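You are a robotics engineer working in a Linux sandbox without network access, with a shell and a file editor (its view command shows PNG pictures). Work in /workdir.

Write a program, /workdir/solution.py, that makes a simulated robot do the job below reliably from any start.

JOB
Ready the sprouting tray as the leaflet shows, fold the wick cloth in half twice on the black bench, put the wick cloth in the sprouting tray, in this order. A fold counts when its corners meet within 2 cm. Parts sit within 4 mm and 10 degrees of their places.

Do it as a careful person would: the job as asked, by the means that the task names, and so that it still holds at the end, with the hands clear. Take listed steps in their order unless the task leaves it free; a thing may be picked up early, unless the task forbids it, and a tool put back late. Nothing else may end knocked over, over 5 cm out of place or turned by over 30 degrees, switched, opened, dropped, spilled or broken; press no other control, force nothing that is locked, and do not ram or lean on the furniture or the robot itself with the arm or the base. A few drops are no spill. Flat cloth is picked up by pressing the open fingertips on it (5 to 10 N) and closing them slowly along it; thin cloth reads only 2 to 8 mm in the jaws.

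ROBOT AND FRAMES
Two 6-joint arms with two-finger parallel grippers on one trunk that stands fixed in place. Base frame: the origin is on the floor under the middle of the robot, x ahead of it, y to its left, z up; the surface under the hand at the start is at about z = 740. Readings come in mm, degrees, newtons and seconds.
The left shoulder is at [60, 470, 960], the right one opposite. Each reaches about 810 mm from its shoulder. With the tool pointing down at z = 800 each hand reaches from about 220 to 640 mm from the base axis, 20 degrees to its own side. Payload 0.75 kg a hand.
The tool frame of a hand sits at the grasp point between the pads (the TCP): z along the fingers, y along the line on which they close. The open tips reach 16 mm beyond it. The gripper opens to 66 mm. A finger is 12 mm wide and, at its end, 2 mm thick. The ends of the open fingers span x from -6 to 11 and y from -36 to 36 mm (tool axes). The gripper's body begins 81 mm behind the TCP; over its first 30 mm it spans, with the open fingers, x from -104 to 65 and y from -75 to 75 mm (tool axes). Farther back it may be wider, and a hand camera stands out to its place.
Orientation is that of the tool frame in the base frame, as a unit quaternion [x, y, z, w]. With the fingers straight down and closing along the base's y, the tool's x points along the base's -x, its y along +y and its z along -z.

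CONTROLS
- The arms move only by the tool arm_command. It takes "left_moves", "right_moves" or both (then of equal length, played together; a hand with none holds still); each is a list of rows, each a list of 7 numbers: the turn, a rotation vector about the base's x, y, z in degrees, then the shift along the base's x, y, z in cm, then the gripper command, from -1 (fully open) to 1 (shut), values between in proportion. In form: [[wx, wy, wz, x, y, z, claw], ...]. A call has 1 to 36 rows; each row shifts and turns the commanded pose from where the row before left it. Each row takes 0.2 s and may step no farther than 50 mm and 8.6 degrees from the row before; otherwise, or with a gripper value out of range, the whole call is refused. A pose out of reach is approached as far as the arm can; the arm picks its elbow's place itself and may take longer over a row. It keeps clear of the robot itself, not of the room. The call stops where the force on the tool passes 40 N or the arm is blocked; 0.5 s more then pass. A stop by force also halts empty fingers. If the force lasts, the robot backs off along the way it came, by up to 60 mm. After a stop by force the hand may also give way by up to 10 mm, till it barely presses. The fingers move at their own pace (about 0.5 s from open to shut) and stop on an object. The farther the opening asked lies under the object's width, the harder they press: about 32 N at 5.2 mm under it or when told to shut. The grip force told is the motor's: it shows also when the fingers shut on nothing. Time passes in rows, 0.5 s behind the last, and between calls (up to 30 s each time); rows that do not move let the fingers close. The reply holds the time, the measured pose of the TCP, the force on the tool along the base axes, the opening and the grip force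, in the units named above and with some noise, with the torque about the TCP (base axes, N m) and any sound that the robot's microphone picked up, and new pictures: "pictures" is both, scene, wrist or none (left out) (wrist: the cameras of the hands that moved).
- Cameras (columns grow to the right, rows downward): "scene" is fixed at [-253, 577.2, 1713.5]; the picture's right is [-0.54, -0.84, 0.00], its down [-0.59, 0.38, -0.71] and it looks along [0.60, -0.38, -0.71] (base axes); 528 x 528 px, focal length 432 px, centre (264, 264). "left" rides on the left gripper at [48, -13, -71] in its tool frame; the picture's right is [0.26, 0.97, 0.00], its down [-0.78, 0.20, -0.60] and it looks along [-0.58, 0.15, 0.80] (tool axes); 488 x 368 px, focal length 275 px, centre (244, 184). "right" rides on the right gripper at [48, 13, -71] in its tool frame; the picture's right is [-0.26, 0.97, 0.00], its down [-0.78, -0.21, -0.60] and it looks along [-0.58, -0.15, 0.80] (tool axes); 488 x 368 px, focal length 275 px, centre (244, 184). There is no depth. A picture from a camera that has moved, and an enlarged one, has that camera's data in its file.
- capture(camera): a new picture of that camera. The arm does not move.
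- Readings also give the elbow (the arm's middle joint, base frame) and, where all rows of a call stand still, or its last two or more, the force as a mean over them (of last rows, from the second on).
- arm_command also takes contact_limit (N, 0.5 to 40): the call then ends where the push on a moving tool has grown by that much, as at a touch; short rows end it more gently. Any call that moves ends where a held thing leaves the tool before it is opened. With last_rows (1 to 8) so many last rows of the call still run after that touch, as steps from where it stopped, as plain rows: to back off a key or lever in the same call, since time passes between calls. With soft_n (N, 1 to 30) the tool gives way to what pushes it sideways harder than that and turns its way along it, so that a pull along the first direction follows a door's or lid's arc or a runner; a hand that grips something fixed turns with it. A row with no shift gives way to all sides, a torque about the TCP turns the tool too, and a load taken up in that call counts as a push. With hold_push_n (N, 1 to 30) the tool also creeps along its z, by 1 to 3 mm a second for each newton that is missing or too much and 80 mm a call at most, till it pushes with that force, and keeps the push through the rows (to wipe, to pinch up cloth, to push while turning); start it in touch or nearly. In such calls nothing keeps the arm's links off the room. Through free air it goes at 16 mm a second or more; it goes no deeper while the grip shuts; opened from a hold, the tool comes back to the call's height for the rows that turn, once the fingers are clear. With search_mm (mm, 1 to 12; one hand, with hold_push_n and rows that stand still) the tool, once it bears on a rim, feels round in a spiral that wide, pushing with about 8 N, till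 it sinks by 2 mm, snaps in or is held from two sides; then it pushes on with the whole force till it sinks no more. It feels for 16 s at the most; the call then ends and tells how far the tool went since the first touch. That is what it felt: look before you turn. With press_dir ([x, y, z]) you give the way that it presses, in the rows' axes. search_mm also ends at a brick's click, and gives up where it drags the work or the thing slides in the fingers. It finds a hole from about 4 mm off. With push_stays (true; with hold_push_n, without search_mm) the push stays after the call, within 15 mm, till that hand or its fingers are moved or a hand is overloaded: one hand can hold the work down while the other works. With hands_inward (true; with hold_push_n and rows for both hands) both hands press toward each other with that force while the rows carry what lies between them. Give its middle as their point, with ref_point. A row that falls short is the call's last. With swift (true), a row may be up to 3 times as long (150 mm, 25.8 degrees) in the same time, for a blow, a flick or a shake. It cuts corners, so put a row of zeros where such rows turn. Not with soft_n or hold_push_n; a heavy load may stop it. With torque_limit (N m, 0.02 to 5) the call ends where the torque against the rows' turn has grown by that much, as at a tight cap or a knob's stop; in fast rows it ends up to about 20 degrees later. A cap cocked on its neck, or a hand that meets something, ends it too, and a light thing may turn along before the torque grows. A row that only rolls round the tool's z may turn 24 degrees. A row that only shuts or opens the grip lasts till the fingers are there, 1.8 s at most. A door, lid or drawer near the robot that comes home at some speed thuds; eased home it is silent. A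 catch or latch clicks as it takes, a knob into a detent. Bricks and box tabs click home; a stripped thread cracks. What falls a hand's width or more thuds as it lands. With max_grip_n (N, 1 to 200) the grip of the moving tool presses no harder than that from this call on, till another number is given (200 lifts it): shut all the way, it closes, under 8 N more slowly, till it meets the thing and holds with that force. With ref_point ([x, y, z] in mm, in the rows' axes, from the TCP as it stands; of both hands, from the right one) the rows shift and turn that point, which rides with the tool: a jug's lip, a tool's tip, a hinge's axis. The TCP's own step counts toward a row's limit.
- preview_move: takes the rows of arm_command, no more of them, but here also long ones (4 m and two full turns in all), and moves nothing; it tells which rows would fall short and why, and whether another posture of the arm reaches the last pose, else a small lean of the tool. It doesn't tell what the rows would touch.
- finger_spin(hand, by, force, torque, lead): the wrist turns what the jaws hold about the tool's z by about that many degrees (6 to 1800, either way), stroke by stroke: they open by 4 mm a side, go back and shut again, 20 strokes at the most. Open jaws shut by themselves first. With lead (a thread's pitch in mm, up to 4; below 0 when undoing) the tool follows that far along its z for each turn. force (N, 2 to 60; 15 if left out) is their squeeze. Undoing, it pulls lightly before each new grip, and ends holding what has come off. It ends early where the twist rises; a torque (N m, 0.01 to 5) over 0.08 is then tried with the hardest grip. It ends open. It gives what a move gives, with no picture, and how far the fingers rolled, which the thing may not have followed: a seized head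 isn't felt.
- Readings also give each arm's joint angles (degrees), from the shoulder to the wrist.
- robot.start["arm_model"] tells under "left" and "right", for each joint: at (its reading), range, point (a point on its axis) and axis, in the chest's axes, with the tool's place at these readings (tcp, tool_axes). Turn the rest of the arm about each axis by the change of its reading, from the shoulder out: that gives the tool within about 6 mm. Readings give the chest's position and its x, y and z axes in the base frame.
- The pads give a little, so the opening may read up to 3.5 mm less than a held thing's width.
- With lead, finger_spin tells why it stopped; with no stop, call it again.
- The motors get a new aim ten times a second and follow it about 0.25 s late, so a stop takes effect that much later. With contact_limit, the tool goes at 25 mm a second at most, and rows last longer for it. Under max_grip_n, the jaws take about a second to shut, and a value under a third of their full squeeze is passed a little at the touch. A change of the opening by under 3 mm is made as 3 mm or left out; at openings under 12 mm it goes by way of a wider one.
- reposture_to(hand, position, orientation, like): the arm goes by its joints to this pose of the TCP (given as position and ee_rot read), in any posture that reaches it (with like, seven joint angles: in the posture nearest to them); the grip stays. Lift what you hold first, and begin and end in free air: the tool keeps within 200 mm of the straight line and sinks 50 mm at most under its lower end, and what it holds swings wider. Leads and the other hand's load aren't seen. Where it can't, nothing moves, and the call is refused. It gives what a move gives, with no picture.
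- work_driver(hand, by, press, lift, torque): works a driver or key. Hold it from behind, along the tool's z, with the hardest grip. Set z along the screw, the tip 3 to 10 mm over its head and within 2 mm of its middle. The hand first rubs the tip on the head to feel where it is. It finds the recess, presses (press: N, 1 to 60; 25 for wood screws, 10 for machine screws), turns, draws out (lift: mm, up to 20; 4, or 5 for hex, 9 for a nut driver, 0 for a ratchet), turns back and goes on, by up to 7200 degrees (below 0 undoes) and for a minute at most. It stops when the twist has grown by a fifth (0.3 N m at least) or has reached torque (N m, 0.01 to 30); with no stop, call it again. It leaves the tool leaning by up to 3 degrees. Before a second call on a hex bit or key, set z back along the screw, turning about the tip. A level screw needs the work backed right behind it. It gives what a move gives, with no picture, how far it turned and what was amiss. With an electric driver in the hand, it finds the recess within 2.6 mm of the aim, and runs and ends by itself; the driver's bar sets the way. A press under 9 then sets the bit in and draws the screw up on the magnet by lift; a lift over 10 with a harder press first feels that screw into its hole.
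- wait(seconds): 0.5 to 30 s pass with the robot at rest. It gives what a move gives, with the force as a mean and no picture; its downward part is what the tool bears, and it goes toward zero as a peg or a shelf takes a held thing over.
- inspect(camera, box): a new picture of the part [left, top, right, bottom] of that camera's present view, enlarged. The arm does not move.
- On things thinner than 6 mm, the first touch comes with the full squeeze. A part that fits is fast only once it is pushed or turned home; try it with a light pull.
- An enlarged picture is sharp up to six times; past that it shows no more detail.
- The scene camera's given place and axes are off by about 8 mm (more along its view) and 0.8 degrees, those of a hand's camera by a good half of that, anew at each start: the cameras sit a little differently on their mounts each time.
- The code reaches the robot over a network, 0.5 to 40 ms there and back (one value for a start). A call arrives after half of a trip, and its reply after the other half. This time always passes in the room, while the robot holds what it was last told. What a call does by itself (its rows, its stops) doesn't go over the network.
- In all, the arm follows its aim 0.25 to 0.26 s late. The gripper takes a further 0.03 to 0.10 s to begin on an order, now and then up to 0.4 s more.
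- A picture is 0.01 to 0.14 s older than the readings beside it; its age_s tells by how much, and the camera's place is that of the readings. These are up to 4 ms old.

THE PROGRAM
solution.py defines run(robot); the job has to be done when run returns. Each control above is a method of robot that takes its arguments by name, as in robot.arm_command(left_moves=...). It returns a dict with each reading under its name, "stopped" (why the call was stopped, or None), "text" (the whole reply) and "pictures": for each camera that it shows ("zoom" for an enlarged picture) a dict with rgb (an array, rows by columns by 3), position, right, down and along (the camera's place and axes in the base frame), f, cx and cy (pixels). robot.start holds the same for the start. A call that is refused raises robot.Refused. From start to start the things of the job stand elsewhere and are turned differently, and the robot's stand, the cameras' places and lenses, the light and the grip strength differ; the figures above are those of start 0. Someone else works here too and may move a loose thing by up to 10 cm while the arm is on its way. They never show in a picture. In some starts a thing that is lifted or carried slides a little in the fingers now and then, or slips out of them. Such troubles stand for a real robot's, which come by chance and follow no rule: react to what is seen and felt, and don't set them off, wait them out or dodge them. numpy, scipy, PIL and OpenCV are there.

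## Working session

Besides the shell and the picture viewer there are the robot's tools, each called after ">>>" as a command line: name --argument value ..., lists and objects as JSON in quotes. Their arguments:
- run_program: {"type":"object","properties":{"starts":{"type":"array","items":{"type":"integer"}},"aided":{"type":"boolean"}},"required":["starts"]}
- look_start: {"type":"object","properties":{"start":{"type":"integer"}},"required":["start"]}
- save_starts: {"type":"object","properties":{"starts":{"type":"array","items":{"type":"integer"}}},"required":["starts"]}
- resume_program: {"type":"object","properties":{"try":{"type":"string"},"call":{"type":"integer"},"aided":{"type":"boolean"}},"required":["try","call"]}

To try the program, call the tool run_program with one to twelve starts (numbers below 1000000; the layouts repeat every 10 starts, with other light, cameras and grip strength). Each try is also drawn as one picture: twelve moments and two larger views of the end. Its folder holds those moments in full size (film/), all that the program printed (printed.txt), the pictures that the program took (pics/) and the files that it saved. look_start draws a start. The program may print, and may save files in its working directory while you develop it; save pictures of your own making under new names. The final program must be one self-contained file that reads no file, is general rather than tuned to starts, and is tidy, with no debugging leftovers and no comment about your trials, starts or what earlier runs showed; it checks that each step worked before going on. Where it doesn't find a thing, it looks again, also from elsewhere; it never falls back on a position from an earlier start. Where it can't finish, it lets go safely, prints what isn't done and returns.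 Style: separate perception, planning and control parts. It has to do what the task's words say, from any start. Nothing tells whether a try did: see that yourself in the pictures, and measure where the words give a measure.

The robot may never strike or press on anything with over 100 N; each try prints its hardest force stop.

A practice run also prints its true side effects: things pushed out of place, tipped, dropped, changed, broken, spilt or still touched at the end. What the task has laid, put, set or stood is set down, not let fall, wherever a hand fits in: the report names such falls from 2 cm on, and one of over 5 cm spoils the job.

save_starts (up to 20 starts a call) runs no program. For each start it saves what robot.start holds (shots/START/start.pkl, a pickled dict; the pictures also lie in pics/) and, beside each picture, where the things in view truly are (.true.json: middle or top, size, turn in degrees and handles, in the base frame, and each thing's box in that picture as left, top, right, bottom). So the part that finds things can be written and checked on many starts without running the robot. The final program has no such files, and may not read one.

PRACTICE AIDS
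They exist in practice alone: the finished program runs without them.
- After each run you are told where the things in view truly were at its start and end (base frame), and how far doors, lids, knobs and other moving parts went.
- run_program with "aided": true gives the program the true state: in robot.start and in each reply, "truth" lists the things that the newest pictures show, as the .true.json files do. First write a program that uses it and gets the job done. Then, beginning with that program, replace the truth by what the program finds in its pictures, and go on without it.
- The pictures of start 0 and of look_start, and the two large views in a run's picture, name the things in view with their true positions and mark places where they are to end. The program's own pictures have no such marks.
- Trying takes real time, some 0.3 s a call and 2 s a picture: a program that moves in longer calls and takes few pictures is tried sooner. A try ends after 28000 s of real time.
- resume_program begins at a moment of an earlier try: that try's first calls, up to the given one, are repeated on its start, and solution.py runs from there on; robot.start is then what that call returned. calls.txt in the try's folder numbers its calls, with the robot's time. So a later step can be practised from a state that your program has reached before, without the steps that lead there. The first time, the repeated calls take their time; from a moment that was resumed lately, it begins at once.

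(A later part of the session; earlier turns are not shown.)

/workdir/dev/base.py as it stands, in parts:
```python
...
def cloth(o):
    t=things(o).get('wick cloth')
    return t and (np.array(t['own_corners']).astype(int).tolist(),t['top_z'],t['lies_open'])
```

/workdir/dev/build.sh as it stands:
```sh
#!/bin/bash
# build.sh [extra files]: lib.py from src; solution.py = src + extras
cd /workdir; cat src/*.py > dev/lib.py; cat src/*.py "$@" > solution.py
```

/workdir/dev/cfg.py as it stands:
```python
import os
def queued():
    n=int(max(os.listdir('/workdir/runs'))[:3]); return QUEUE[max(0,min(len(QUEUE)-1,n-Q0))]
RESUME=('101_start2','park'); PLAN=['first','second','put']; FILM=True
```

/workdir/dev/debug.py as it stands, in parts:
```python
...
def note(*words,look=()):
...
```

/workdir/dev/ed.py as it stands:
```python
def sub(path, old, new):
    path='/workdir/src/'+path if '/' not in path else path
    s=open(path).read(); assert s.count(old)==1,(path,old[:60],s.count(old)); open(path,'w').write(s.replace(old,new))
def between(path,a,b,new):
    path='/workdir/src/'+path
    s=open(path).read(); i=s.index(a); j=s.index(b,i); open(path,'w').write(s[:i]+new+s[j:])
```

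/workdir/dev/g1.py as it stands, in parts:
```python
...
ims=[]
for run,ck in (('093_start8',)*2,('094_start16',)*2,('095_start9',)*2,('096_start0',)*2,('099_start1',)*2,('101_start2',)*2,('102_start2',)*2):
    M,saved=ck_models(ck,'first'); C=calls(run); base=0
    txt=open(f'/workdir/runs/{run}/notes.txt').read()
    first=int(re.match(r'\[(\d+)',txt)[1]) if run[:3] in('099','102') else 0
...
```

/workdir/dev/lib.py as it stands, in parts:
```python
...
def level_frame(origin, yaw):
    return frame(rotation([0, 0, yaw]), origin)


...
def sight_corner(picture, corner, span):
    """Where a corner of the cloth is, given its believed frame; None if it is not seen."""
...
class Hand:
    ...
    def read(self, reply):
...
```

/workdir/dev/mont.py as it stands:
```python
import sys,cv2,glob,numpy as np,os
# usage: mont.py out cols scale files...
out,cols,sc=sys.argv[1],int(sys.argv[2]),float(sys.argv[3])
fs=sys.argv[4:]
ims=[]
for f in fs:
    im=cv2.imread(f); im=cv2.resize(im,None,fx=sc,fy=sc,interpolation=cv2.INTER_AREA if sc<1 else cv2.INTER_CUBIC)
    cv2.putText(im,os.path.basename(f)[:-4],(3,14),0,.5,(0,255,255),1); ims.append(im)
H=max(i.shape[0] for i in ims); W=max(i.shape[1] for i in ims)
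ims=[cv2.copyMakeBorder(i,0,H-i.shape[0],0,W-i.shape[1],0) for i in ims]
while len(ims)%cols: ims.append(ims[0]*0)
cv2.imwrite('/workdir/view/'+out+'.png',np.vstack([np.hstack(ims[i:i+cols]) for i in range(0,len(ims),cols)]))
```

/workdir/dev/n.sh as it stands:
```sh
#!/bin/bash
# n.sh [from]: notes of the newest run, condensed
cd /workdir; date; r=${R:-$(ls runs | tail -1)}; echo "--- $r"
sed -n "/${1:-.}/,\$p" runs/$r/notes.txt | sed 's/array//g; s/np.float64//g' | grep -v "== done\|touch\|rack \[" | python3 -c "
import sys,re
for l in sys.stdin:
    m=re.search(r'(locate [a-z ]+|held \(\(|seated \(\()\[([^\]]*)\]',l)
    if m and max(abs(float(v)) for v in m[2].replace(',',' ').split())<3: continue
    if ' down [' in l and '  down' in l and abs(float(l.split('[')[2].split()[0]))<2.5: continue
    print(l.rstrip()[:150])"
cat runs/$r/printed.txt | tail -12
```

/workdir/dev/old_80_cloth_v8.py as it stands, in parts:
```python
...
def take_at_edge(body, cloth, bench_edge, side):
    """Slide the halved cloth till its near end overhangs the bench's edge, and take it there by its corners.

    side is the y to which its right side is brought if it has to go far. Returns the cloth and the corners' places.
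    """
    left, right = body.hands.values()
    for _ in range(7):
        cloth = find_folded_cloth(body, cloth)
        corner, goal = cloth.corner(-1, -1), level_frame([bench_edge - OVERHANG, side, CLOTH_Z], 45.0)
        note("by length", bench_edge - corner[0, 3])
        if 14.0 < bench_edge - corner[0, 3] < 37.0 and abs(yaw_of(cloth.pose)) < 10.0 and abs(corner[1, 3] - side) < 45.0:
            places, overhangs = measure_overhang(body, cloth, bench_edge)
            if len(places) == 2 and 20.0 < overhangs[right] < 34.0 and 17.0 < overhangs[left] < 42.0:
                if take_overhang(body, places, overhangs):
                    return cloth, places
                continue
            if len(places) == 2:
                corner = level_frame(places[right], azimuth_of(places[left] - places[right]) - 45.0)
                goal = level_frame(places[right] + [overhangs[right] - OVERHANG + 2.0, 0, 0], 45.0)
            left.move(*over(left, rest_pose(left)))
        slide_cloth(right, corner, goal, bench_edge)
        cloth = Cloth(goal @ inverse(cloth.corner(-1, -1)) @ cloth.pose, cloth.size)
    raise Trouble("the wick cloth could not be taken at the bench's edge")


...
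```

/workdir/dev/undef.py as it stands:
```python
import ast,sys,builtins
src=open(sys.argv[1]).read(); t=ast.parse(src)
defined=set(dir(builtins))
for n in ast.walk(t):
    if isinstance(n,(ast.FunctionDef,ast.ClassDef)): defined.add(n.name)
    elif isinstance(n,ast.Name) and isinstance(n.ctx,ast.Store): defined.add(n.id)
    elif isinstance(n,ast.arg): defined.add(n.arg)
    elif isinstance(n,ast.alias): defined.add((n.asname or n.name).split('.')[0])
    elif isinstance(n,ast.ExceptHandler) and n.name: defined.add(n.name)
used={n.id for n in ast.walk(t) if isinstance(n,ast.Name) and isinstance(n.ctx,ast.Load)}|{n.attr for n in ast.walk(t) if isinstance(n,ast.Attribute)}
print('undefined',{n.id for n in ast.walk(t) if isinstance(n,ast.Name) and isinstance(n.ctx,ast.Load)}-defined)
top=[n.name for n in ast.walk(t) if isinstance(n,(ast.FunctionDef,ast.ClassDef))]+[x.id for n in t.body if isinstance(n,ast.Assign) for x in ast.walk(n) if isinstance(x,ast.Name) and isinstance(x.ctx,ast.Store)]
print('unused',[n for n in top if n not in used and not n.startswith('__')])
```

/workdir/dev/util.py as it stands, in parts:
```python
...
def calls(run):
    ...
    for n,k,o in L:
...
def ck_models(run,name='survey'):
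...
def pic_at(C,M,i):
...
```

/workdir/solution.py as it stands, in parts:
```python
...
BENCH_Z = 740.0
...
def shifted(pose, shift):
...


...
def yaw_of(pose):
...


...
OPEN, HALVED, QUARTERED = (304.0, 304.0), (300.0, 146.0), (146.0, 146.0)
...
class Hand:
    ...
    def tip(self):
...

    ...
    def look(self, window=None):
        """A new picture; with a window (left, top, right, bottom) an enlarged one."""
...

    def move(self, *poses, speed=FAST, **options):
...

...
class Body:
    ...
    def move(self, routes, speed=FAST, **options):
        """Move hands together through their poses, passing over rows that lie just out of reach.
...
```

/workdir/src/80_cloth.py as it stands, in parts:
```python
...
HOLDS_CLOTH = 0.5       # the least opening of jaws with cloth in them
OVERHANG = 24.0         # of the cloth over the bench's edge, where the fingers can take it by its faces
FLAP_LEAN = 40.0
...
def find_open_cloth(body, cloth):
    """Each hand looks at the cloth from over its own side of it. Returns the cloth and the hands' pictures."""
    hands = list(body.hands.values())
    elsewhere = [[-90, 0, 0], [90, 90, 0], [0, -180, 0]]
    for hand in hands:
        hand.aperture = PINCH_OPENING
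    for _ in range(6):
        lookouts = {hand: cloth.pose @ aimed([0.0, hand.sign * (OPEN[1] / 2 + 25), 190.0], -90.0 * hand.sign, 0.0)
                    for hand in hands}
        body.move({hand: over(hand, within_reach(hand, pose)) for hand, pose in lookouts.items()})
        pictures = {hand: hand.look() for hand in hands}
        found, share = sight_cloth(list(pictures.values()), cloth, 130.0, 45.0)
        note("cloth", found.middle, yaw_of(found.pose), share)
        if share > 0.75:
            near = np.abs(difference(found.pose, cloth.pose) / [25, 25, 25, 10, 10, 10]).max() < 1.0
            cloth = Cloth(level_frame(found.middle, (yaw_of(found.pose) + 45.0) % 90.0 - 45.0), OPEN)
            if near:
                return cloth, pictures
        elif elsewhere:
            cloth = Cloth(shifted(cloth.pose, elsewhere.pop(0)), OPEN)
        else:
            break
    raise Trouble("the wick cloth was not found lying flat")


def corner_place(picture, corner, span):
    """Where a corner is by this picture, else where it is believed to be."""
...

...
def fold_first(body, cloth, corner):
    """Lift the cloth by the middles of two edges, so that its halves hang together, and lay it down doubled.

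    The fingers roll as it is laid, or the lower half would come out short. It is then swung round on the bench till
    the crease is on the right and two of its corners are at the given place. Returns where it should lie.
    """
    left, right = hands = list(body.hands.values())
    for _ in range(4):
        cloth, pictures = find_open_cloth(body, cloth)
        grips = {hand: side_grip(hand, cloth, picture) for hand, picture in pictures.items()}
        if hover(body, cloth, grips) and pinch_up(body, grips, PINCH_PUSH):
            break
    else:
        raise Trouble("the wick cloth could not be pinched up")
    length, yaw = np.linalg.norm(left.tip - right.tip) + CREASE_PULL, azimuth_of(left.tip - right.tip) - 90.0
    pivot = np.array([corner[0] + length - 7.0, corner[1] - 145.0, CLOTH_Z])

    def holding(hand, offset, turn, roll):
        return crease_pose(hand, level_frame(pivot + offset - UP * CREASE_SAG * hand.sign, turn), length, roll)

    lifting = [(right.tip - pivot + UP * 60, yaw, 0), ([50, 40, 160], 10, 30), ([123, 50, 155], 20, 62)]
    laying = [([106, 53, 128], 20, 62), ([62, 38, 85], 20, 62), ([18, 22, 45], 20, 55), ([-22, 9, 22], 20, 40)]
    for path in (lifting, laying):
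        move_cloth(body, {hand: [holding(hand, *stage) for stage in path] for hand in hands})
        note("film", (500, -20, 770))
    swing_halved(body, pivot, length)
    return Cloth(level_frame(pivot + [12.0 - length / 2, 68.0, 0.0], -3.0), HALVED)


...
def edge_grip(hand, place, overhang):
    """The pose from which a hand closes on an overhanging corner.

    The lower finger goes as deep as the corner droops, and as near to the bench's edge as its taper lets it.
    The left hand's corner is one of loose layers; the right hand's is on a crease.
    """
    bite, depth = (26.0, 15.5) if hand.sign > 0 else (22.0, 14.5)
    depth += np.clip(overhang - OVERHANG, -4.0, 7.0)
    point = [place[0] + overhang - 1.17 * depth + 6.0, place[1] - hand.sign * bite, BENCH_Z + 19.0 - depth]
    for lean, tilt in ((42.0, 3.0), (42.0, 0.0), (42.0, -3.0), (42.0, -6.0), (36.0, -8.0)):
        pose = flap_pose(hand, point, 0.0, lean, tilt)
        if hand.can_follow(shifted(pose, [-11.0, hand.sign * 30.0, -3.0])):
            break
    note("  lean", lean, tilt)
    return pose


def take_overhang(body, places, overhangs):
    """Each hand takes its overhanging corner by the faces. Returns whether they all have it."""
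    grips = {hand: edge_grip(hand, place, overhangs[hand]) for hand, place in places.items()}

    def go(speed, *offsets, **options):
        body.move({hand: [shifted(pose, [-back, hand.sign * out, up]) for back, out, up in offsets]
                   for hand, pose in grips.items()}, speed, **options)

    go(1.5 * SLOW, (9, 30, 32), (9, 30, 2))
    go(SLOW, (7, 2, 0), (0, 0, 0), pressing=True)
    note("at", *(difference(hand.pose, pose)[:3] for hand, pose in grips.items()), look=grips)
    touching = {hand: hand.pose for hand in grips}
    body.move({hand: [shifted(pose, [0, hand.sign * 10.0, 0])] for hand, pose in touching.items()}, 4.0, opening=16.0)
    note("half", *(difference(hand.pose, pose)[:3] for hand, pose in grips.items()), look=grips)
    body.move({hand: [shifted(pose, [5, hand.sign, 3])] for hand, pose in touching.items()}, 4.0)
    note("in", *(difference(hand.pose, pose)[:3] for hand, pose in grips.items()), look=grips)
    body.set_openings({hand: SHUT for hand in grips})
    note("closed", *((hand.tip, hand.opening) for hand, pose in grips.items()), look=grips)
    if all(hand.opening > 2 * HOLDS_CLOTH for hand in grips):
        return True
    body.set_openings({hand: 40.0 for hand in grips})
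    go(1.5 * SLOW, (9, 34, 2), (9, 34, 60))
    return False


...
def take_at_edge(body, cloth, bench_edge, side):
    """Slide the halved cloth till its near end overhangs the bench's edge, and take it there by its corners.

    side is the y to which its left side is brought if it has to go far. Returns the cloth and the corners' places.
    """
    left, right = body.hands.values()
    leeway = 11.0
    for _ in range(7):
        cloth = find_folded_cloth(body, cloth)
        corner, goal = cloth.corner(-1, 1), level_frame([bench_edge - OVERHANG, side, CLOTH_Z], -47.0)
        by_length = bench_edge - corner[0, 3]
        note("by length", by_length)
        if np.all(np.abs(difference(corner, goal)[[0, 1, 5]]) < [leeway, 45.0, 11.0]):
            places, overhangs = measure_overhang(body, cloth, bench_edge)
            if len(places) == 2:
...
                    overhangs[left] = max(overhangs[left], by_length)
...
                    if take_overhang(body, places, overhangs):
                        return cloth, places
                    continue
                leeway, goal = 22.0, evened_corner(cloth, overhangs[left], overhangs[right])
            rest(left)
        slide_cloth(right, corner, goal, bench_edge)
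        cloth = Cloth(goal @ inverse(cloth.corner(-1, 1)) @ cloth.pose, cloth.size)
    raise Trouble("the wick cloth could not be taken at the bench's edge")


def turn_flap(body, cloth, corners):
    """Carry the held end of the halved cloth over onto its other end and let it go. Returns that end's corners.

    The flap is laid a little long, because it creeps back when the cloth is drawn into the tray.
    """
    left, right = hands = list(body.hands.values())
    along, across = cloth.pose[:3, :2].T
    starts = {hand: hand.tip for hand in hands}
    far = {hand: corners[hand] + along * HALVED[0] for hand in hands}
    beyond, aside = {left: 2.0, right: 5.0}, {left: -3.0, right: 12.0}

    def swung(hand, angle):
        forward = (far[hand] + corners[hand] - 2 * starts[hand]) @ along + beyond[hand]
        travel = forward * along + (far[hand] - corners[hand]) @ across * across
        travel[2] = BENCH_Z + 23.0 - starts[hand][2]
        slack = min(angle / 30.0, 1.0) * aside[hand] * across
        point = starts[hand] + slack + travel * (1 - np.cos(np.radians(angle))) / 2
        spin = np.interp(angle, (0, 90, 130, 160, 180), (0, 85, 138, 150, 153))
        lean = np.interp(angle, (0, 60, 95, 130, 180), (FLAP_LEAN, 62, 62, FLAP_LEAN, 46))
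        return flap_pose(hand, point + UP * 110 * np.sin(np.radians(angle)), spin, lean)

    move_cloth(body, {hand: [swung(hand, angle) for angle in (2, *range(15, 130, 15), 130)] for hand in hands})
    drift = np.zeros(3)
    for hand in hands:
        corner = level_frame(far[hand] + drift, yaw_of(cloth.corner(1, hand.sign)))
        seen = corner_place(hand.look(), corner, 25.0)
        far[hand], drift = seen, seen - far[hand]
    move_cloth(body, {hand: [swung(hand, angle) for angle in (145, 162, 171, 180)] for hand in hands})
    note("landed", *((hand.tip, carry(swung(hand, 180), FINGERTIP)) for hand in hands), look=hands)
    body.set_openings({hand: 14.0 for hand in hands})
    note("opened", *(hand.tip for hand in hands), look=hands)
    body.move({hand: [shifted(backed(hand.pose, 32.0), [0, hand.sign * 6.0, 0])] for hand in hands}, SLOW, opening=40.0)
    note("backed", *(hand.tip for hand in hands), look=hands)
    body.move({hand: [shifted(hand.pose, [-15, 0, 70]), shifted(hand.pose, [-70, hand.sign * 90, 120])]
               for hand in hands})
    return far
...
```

View /workdir/view/a.png

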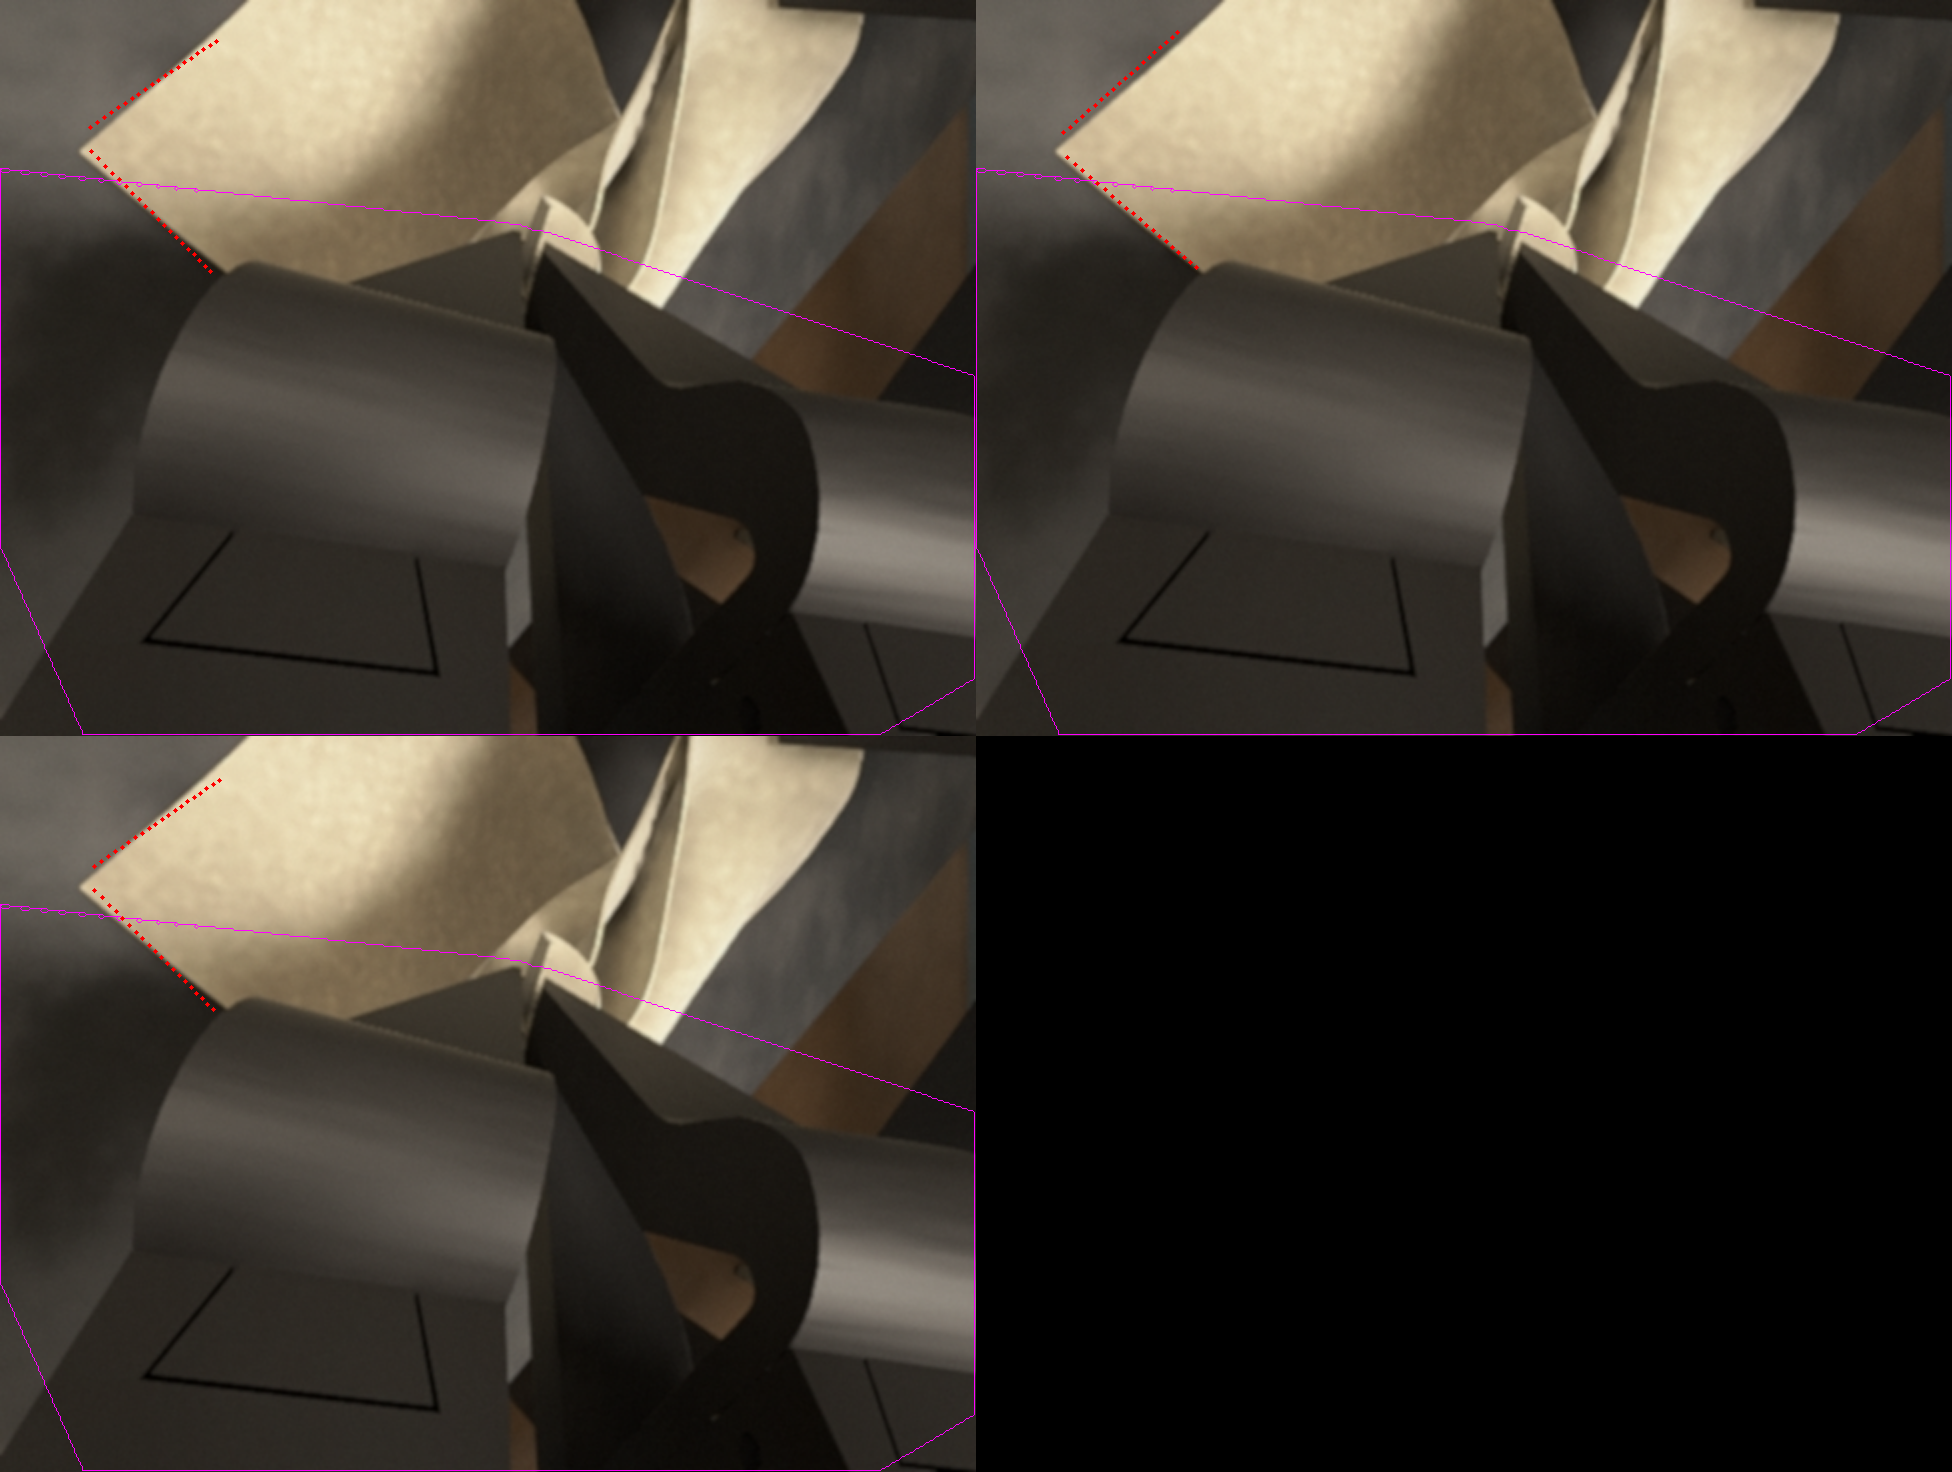

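```bash
cd /workdir && sed -n 1,75p src/20_vision.py
```

```text
# ============================================================================
# Perception: pictures, and fitting solids to their edges
# ============================================================================

def colour_features(rgb):
    """Two measures of tint that do not depend on the light's strength, and brightness."""
    r, g, b = np.moveaxis(np.log(np.asarray(rgb, np.float32) + 12.0), -1, 0)
    return np.stack([r - g, b - (r + g) / 2, (r + g + b) / 6], -1)


class Picture:
    """A picture, with the pose that its camera is believed to have."""

    def __init__(self, data, camera=None):
        self.rgb = np.ascontiguousarray(data["rgb"], dtype=np.uint8)
        self.colours = self.rgb.astype(np.float32)
        self.focal = float(data["f"])
        self.centre = np.array([data["cx"], data["cy"]], float)
        self.size = np.array(self.rgb.shape[1::-1])
        self.camera = stated_camera(data) if camera is None else camera
        self.tool = None
        self.joints = None
        self.hidden = np.zeros(self.rgb.shape[:2], np.uint8)

    @property
    def eye(self):
        return self.camera[:3, 3]

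    def project(self, points):
        local = (np.asarray(points, float) - self.eye) @ self.camera[:3, :3]
        return local[..., :2] / np.maximum(local[..., 2:], 1.0) * self.focal + self.centre

    def scale_at(self, point):
        """Pixels per mm."""
        return self.focal / np.linalg.norm(point - self.eye)

    def rays(self, pixels):
        flat = (np.asarray(pixels, float) - self.centre) / self.focal
        return unit(np.concatenate([flat, np.ones_like(flat[..., :1])], -1) @ self.camera[:3, :3].T)

    def on_level(self, pixels, z):
        """Where the pixels' rays meet a level plane; very far off if they do not."""
        rays = self.rays(pixels)
        return self.eye + rays * ((z - self.eye[2]) / np.minimum(rays[..., 2], -1e-3))[..., None]

    def lookup(self, image, pixels):
        column, row = np.moveaxis(np.clip(pixels, 0, self.size - 1).astype(int), -1, 0)
        return image[row, column]

    def shows(self, pixels, margin=2.0):
        inside = np.all((pixels > margin) & (pixels < self.size - margin), -1)
        return inside & (self.lookup(self.hidden, pixels) == 0)

    def sample(self, pixels):
        """Colours at a two-dimensional array of pixels."""
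        grid = (pixels - 0.5).astype(np.float32)
        return cv2.remap(self.colours, grid[..., 0], grid[..., 1], cv2.INTER_LINEAR,
                         borderMode=cv2.BORDER_REPLICATE)

    def hide_fingers(self, opening):
        for sign in (1, -1):
            corners = []
            for height, margin in ((-1.0, 1.2), (25.0, 1.8), (45.0, 4.0), (68.0, 9.0)):
                for x in (7.8 + 0.205 * height + margin, -1.9 - 0.365 * height - margin):
                    for y in (-0.8, 2.4 + 0.43 * height + margin):
                        corners.append([x, sign * (opening / 2 + y), FINGERTIP[2] - height])
            pixels = np.clip(self.project(carry(self.tool, corners)), -20000, 20000)
            cv2.fillConvexPoly(self.hidden, cv2.convexHull(pixels.astype(np.int32)), 1)


def stated_camera(data):
    axes = np.stack([data["right"], data["down"], data["along"]], 1)
    return frame(Rotation.from_matrix(axes).as_matrix(), data["position"])
```

```bash
cd /workdir/dev && cat > g2.py <<'E'
from util import *
import lib,re
for run in ('092_start6','093_start8','094_start16','095_start9','100_start1','101_start2','102_start2'):
    M,saved=ck_models(run,'second'); C=calls(run)
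    for h in M: M[h].rise=saved['body']['hands'][h]['model'].get('rise',0)
    txt=open(f'/workdir/runs/{run}/notes.txt').read()
    first=int(re.match(r'\[(\d+)',txt)[1]) if run[:3] in('092','100','102') else 0
    txt=txt[txt.rindex('] closed'):]
    for m,sign in zip(re.finditer(r'\[(\d+) \d+s\]   corner \[([^\]]*)\] (.*)',txt),(1,-1)):
        i=int(m[1])-first; p=pic_at(C,M,i); c=level_frame([float(v) for v in m[2].split()],-4-135*sign)
        a=sight_corner(p,c,25.); p.hidden[:]=0; b=sight_corner(p,c,25.)
        print(run,sign,m[2],'|',m[3],a,b)
E
python3 g2.py
```

```text
092_start6 1 540.8 -16.3 741.5 | [547.  -12.3 741.5] None None
092_start6 -1 547.7 138.3 741.5 | [535.7 133.1 741.5] None None
093_start8 1 535.8  29.7 741.5 | [534.1  39.7 741.5] [534.05  39.72 741.5 ] [534.07  39.76 741.5 ]
093_start8 -1  541.8 -100.8  741.5 | [ 549.5 -111.   741.5] [ 549.7  -110.88  741.5 ] [ 549.32 -110.86  741.5 ]
094_start16 1 537.8  40.8 741.5 | [531.   59.8 741.5] [530.86  60.12 741.5 ] [530.85  60.03 741.5 ]
094_start16 -1 534.9 -78.7 741.5 | [558.6 -87.4 741.5] [558.25 -87.48 741.5 ] [558.25 -87.48 741.5 ]
095_start9 1 537.3  33.5 741.5 | [536.5  46.4 741.5] [536.57  46.38 741.5 ] [536.57  46.38 741.5 ]
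095_start9 -1 541.2 -89.9 741.5 | [543.2 -99.3 741.5] [543.22 -99.14 741.5 ] [543.11 -99.76 741.5 ]
100_start1 1 529.8  26.6 741.5 | [523.2  32.5 741.5] [523.4   32.56 741.5 ] [523.35  32.74 741.5 ]
100_start1 -1  538.3 -106.1  741.5 | [ 536.5 -117.9  741.5] [ 536.48 -117.88  741.5 ] [ 536.26 -118.02  741.5 ]
101_start2 1 542.   20.2 741.5 | None None [530.97  41.02 741.5 ]
101_start2 -1  540.4 -124.8  741.5 | [ 557.1 -112.1  741.5] [ 556.83 -112.04  741.5 ] [ 556.83 -112.04  741.5 ]
102_start2 1 543.2  19.7 741.5 | None None [531.61  41.5  741.5 ]
102_start2 -1  540.4 -125.1  741.5 | [ 554.6 -113.2  741.5] [ 554.27 -113.24  741.5 ] [ 554.27 -113.24  741.5 ]
```

```bash
cd /workdir/dev && python3 - <<'E'
from ed import *
sub('80_cloth.py','corner[0] + length - 7.0','corner[0] + length + 1.0')
sub('80_cloth.py','pivot + [12.0 - length / 2, 68.0, 0.0], -3.0','pivot + [4.0 - length / 2, 68.0, 0.0], -4.0')
sub('80_cloth.py','depth += np.clip(overhang - OVERHANG, -4.0, 7.0)','depth += np.clip(1.2 * (overhang - 22.0), -4.0, 7.0)')
sub('80_cloth.py','''    body.move({hand: [shifted(pose, [5, hand.sign, 3])] for hand, pose in touching.items()}, 4.0)
''','''    low = {hand: 0.7 * max(BENCH_Z + 3.5 - hand.tip[2], 0.0) for hand in grips}
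    body.move({hand: [shifted(pose, [5 + low[hand], hand.sign, 3 + low[hand]])] for hand, pose in touching.items()}, 4.0)
''')
sub('80_cloth.py','''                if overhangs[left] > 22.0:      # it droops by now, and may be longer than it looks
                    overhangs[left] = max(overhangs[left], by_length)
                if 17.0 < overhangs[left] < 31.0 and 14.0 < overhangs[right] < 38.0:''','''                if 16.0 < overhangs[left] < 30.0 and 13.0 < overhangs[right] < 30.0:''')
sub('80_cloth.py','''        by_length = bench_edge - corner[0, 3]
        note("by length", by_length)
''','''        note("by length", bench_edge - corner[0, 3])
''')
sub('80_cloth.py','''    far = {hand: corners[hand] + along * HALVED[0] for hand in hands}
''','''    far = {hand: np.r_[corners[hand][0] + HALVED[0] - 4.0, cloth.corner(1, hand.sign)[1:3, 3]] for hand in hands}
''')
sub('80_cloth.py','''        slack = min(angle / 30.0, 1.0) * aside[hand] * across
''','''        slack = min(angle / 30.0, 1.0) * aside[hand] * across + np.interp(angle, (2, 20, 120), (0, 12, 0)) * along
''')
sub('80_cloth.py','''    drift = np.zeros(3)
    for hand in hands:
        corner = level_frame(far[hand] + drift, yaw_of(cloth.corner(1, hand.sign)))
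        seen = corner_place(hand.look(), corner, 25.0)
        far[hand], drift = seen, seen - far[hand]
''','''    for hand in hands:
        picture = hand.look()
        picture.hidden[:] = 0       # the corner lies close beside the shut fingers
        far[hand] = corner_place(picture, level_frame(far[hand], yaw_of(cloth.corner(1, hand.sign))), 32.0)
''')
sub('80_cloth.py','OVERHANG = 24.0 ','OVERHANG = 22.0 ')
sub('80_cloth.py','corner[0] + length + 1.0','corner[0] + length - 1.0')
E
cd ..; dev/build.sh dev/debug.py dev/cfg.py; python3 dev/undef.py solution.py
```

```text
undefined {'QUEUE', 'Q0'}
unused ['run', 'truth', 'run', 'queued', 'queued']
```

>>> resume_program --try "101_start2" --call 185 --aided true

```text
start 2: the program ran to its end; ended at 380 s after 90 calls; force stops 0; side effects: none; picture: runs/103_start2/film.png
truly, at the start (base frame, mm): sprouting tray middle [506.0, -405.0, 753.0], turned -101.0 degrees; drip feeder middle [607.0, 220.0, 789.0], turned -91.0 degrees; dial thermometer middle [415.0, 224.0, 769.0], turned -91.0 degrees; name stake middle [511.0, 222.0, 774.0], turned -91.0 degrees; moisture meter middle [463.0, 223.0, 769.0], turned -91.0 degrees; drip feeder middle [559.0, 221.0, 789.0], turned -91.0 degrees; wick cloth middle [486.0, -56.0, 740.0], its own corners [[325.0, 97.0, 741.0], [333.0, -206.0, 741.0], [637.0, -203.0, 741.0], [629.0, 99.0, 741.0]], 100% lying open; black bench top [615.0, -95.0, 740.0], turned -90.0 degrees; sprouting tray top [485.0, -401.0, 744.0], turned -101.0 degrees; leaflet middle [778.0, -296.0, 873.0], turned -90.0 degrees; socket block middle [511.0, 222.0, 753.0], turned -91.0 degrees
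truly, at the end (base frame, mm): sprouting tray middle [516.0, -405.0, 753.0], turned -101.0 degrees; drip feeder middle [642.0, -335.0, 789.0], turned -101.0 degrees; dial thermometer middle [633.0, -380.0, 769.0], turned -100.0 degrees; name stake middle [625.0, -425.0, 774.0], turned -100.0 degrees; moisture meter middle [616.0, -470.0, 769.0], turned -102.0 degrees; drip feeder middle [608.0, -515.0, 789.0], turned -101.0 degrees; wick cloth middle [489.0, -395.0, 747.0], its own corners [[427.0, -308.0, 745.0], [444.0, -310.0, 745.0], [446.0, -310.0, 745.0], [441.0, -303.0, 746.0]], 27% lying open; black bench top [615.0, -95.0, 740.0], turned -90.0 degrees; sprouting tray top [495.0, -401.0, 744.0], turned -101.0 degrees; socket block middle [522.0, 314.0, 753.0], turned -88.0 degrees; leaflet middle [778.0, -296.0, 873.0], turned -90.0 degrees
```

```bash
cd /workdir && dev/n.sh 'pinched' | grep -v "text:"
```

```text
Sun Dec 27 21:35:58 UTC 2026
--- 103_start2
[199 268s] pinched (([ 1.1, -0.6, -2.1]), 1.8) (([ 0.7, -1.5, -1. ]), 2.0)
[200 275s] moved [ 3.8 -3.2  1.5  0.5  0.  -1.3] [  1.4   3.2 -10.1  -0.6   0.4   0.8]
[201 275s]    TRUE [[553,241,758],[667,-39,755],[677,-41,766],[575,243,772]] top 903 open 0.13 spread 308
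[202 279s] moved [ 2.3 -2.5  6.4  0.1 -0.5 -1. ] [-4.3  2.1 -5.5 -0.6  0.5  0.7]
[203 279s]    TRUE [[532,244,741],[636,-40,741],[635,-45,741],[530,239,742]] top 776 open 0.50 spread 307
[207 286s] pressed [-1.2  0.1 -3.8 -0.5  0.   0.2] [ 0.5  0.6 11.5]
[208 292s] swung [544.3 -99.  748.1] [306.5 -20.8 740.9] [305.9 -29.6 744.5] [-3.  11.2 10. ]
[209 292s]    TRUE [[241,54,737],[542,34,741],[546,33,741],[246,50,739]] top 760 open 0.49 spread 306
[212 295s]    TRUE [[241,54,736],[542,34,741],[547,33,741],[245,50,738]] top 755 open 0.51 spread 307
[212 295s] == second
[214 302s] folded [395.6 -26.4 741.5] -5.32 1.00
[214 302s]   far end -0.30
[214 302s] by length 17.78
[219 311s]   overhang left [244.2  55.  741.5] 269.50 [287.5  49.7 741.5] 25.26
[220 311s]   overhang right [ 251.8 -104.1  741.5] 267.50 [285.5 -95.6 741.5] 15.72
[225 311s]   lean 36.00 -8.00
[227 311s]   lean 42.00 0.00
[231 316s] at [-7.6 -0.6 -1.2] [-8.2 -1.6 -2. ]
[233 318s]    TRUE [[240,48,750],[542,34,741],[547,33,741],[245,47,750]] top 760 open 0.50 spread 307
[234 318s] half [-8.6  6.8 -0.4] [ -7.  -10.9  -1.1]
[236 320s]    TRUE [[246,44,760],[542,34,741],[547,33,741],[249,43,760]] top 763 open 0.50 spread 301
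[237 320s] in [-0.   2.   4.2] [-3.8 -4.3 -1.1]
[239 321s]    TRUE [[247,40,763],[536,35,741],[541,34,741],[249,39,763]] top 763 open 0.49 spread 294
[240 321s] closed (([253.4,  25.4, 744. ]), 1.7) (([256.8, -77.1, 747.4]), 1.7)
[242 333s] moved [-4.  -3.9 -7.5  2.5  1.1 -1.2] [-5.2  5.3 -6.3 -2.3  0.8  1.5]
[243 333s]    TRUE [[476,15,857],[532,39,741],[536,38,741],[470,21,853]] top 857 open 0.27 spread 68
[243 333s]   corner [540.2  32.4 741.5] [539.2  39.3 741.5]
[244 333s]   corner [ 547.8 -113.   741.5] [ 550.4 -115.2  741.5]
[245 336s] moved [-4.6 -5.4 -6.8  2.4  1.2 -1. ] [-7.8 10.1 -4.3 -1.8  0.9  1.5]
[246 336s]    TRUE [[525,20,775],[530,39,741],[534,38,741],[517,25,771]] top 775 open 0.26 spread 21
[247 336s] landed (([522.4,   8.9, 755.7]), ([527.4,  13.9, 763. ])) (([546.8, -74.7, 758.3]), ([555.1, -84.5, 763. ]))
[249 337s]    TRUE [[529,33,771],[530,40,741],[534,40,741],[526,32,768]] top 771 open 0.26 spread 11
[250 337s] opened [525.6  12.3 754.6] [555.4 -85.5 755.2]
[252 339s]    TRUE [[531,49,753],[530,43,741],[534,44,742],[537,49,744]] top 765 open 0.27 spread 9
[253 339s]    TRUE [[531,49,753],[530,44,741],[534,44,742],[537,49,744]] top 765 open 0.27 spread 9
[253 339s] backed [522.2  37.8 767.4] [ 551.8 -112.6  767.7]
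[255 341s]    TRUE [[531,49,752],[530,43,741],[534,44,742],[537,49,743]] top 765 open 0.27 spread 9
[255 341s] == put
[257 348s] folded [480.6 -36.8 741.5] 9.64 0.93
[258 348s] new green 0.00
[258 348s] laid [-85.5 357.9] 20.84
[260 352s] in place 1.00
[260 352s]   fold [405.1 -61.8 741.5]
[262 355s] down [-0.2 -1.8 -0.5]
[264 364s] pinched (([ 1.6, -2.6, -1.1]), 5.0)
[265 364s]    TRUE [[517,51,749],[515,41,741],[520,41,741],[525,47,741]] top 765 open 0.26 spread 12
[265 364s] held [406.7 -64.4 742.4]
[266 371s] moved [-2.5  3.4 -4.5  0.6  2.8 -0.1]
[267 371s]    TRUE [[440,-129,749],[451,-132,741],[452,-128,741],[447,-122,741]] top 811 open 0.22 spread 12
[267 371s] gate [ 529.8 -240.1  797.2]
[268 371s] new green 0.00
[269 374s] moved [ 1.3  3.8  8.7  0.9 -0.4  0.3]
[273 380s]    TRUE [[427,-308,745],[444,-310,745],[446,-310,745],[441,-303,746]] top 765 open 0.27 spread 19
[273 380s] folded [ 500.9 -400.8  741.5] 73.32 0.72
[274 380s] new green 0.00
[274 380s] laid [5.1 4.8] 84.52
```

```bash
cd /workdir && R=runs/103_start2/pics; ls $R | grep png | tail -12 | tr '\n' ' '; python3 dev/mont.py a 3 1.2 $(ls $R/*.png | tail -11 | grep -v scene)
```

```text
289_left.png 290_right.png 292_zoom.png 295_right.png 296_scene.png 298_right.png 303_right.png 306_right.png 307_scene.png 312_right.png 313_scene.png 314_zoom.png 
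```

View /workdir/view/a.png

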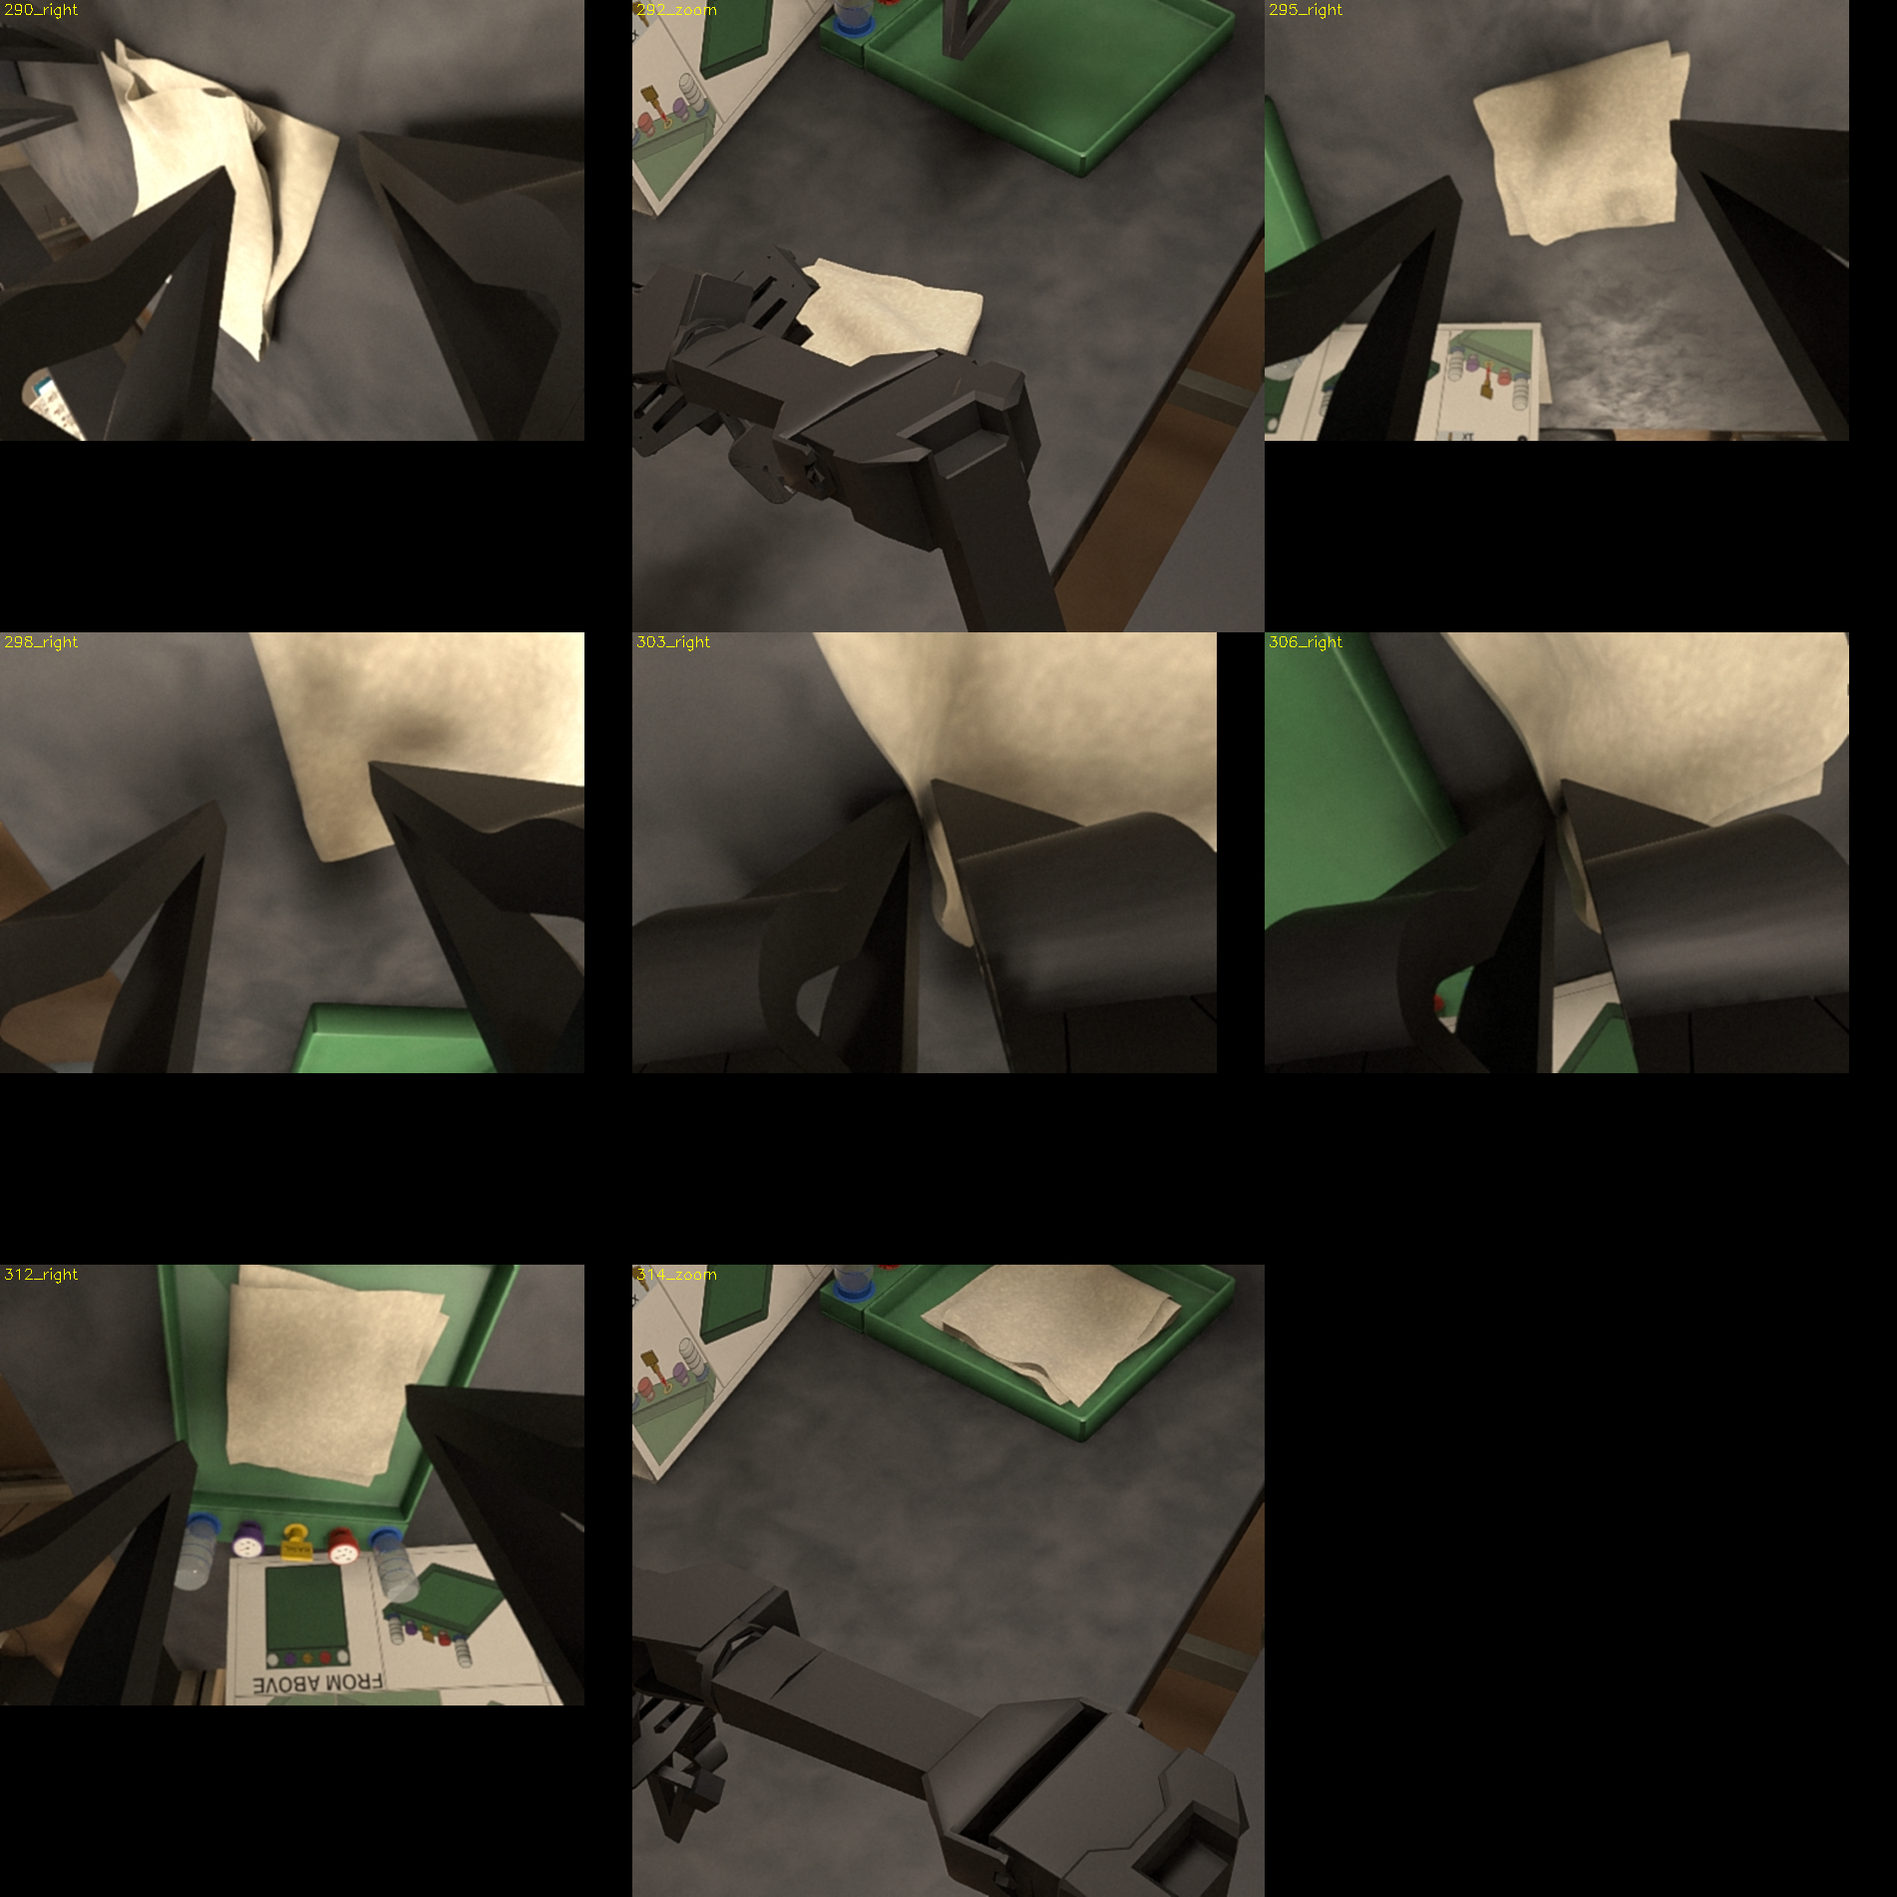

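```bash
cd /workdir/dev && python3 - <<'E'
from ed import *
sub('80_cloth.py','{left: -3.0, right: 12.0}','{left: -10.0, right: 5.0}')
E
sed -i '$d' cfg.py; echo "RESUME=None; PLAN=[]; FILM=True" >> cfg.py; cd ..; dev/build.sh dev/debug.py dev/cfg.py
```

```text
(no output)
```

>>> run_program --starts '[14]' --aided true

```text
start 14: the program ran to its end; ended at 450 s after 318 calls; force stops 0; side effects: none; picture: runs/104_start14/film.png
truly, at the start (base frame, mm): sprouting tray middle [512.0, -419.0, 753.0], turned -91.0 degrees; drip feeder middle [620.0, 221.0, 789.0], turned -95.0 degrees; dial thermometer middle [429.0, 238.0, 769.0], turned -95.0 degrees; name stake middle [524.0, 230.0, 774.0], turned -95.0 degrees; moisture meter middle [476.0, 234.0, 769.0], turned -95.0 degrees; drip feeder middle [572.0, 226.0, 789.0], turned -95.0 degrees; wick cloth middle [486.0, -56.0, 740.0], its own corners [[325.0, 97.0, 741.0], [333.0, -205.0, 741.0], [637.0, -203.0, 741.0], [629.0, 100.0, 741.0]], 100% lying open; black bench top [615.0, -95.0, 740.0], turned -90.0 degrees; sprouting tray top [491.0, -419.0, 744.0], turned -91.0 degrees; socket block middle [524.0, 230.0, 753.0], turned -95.0 degrees
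truly, at the end (base frame, mm): sprouting tray middle [512.0, -421.0, 753.0], turned -91.0 degrees; drip feeder middle [622.0, -330.0, 789.0], turned -91.0 degrees; dial thermometer middle [622.0, -376.0, 769.0], turned -91.0 degrees; name stake middle [622.0, -422.0, 774.0], turned -91.0 degrees; moisture meter middle [621.0, -468.0, 769.0], turned -92.0 degrees; drip feeder middle [621.0, -513.0, 789.0], turned -91.0 degrees; wick cloth middle [474.0, -413.0, 747.0], its own corners [[405.0, -332.0, 745.0], [408.0, -342.0, 745.0], [410.0, -341.0, 745.0], [414.0, -329.0, 746.0]], 26% lying open; black bench top [615.0, -95.0, 740.0], turned -90.0 degrees; sprouting tray top [490.0, -420.0, 744.0], turned -91.0 degrees; socket block middle [523.0, 230.0, 753.0], turned -95.0 degrees
```

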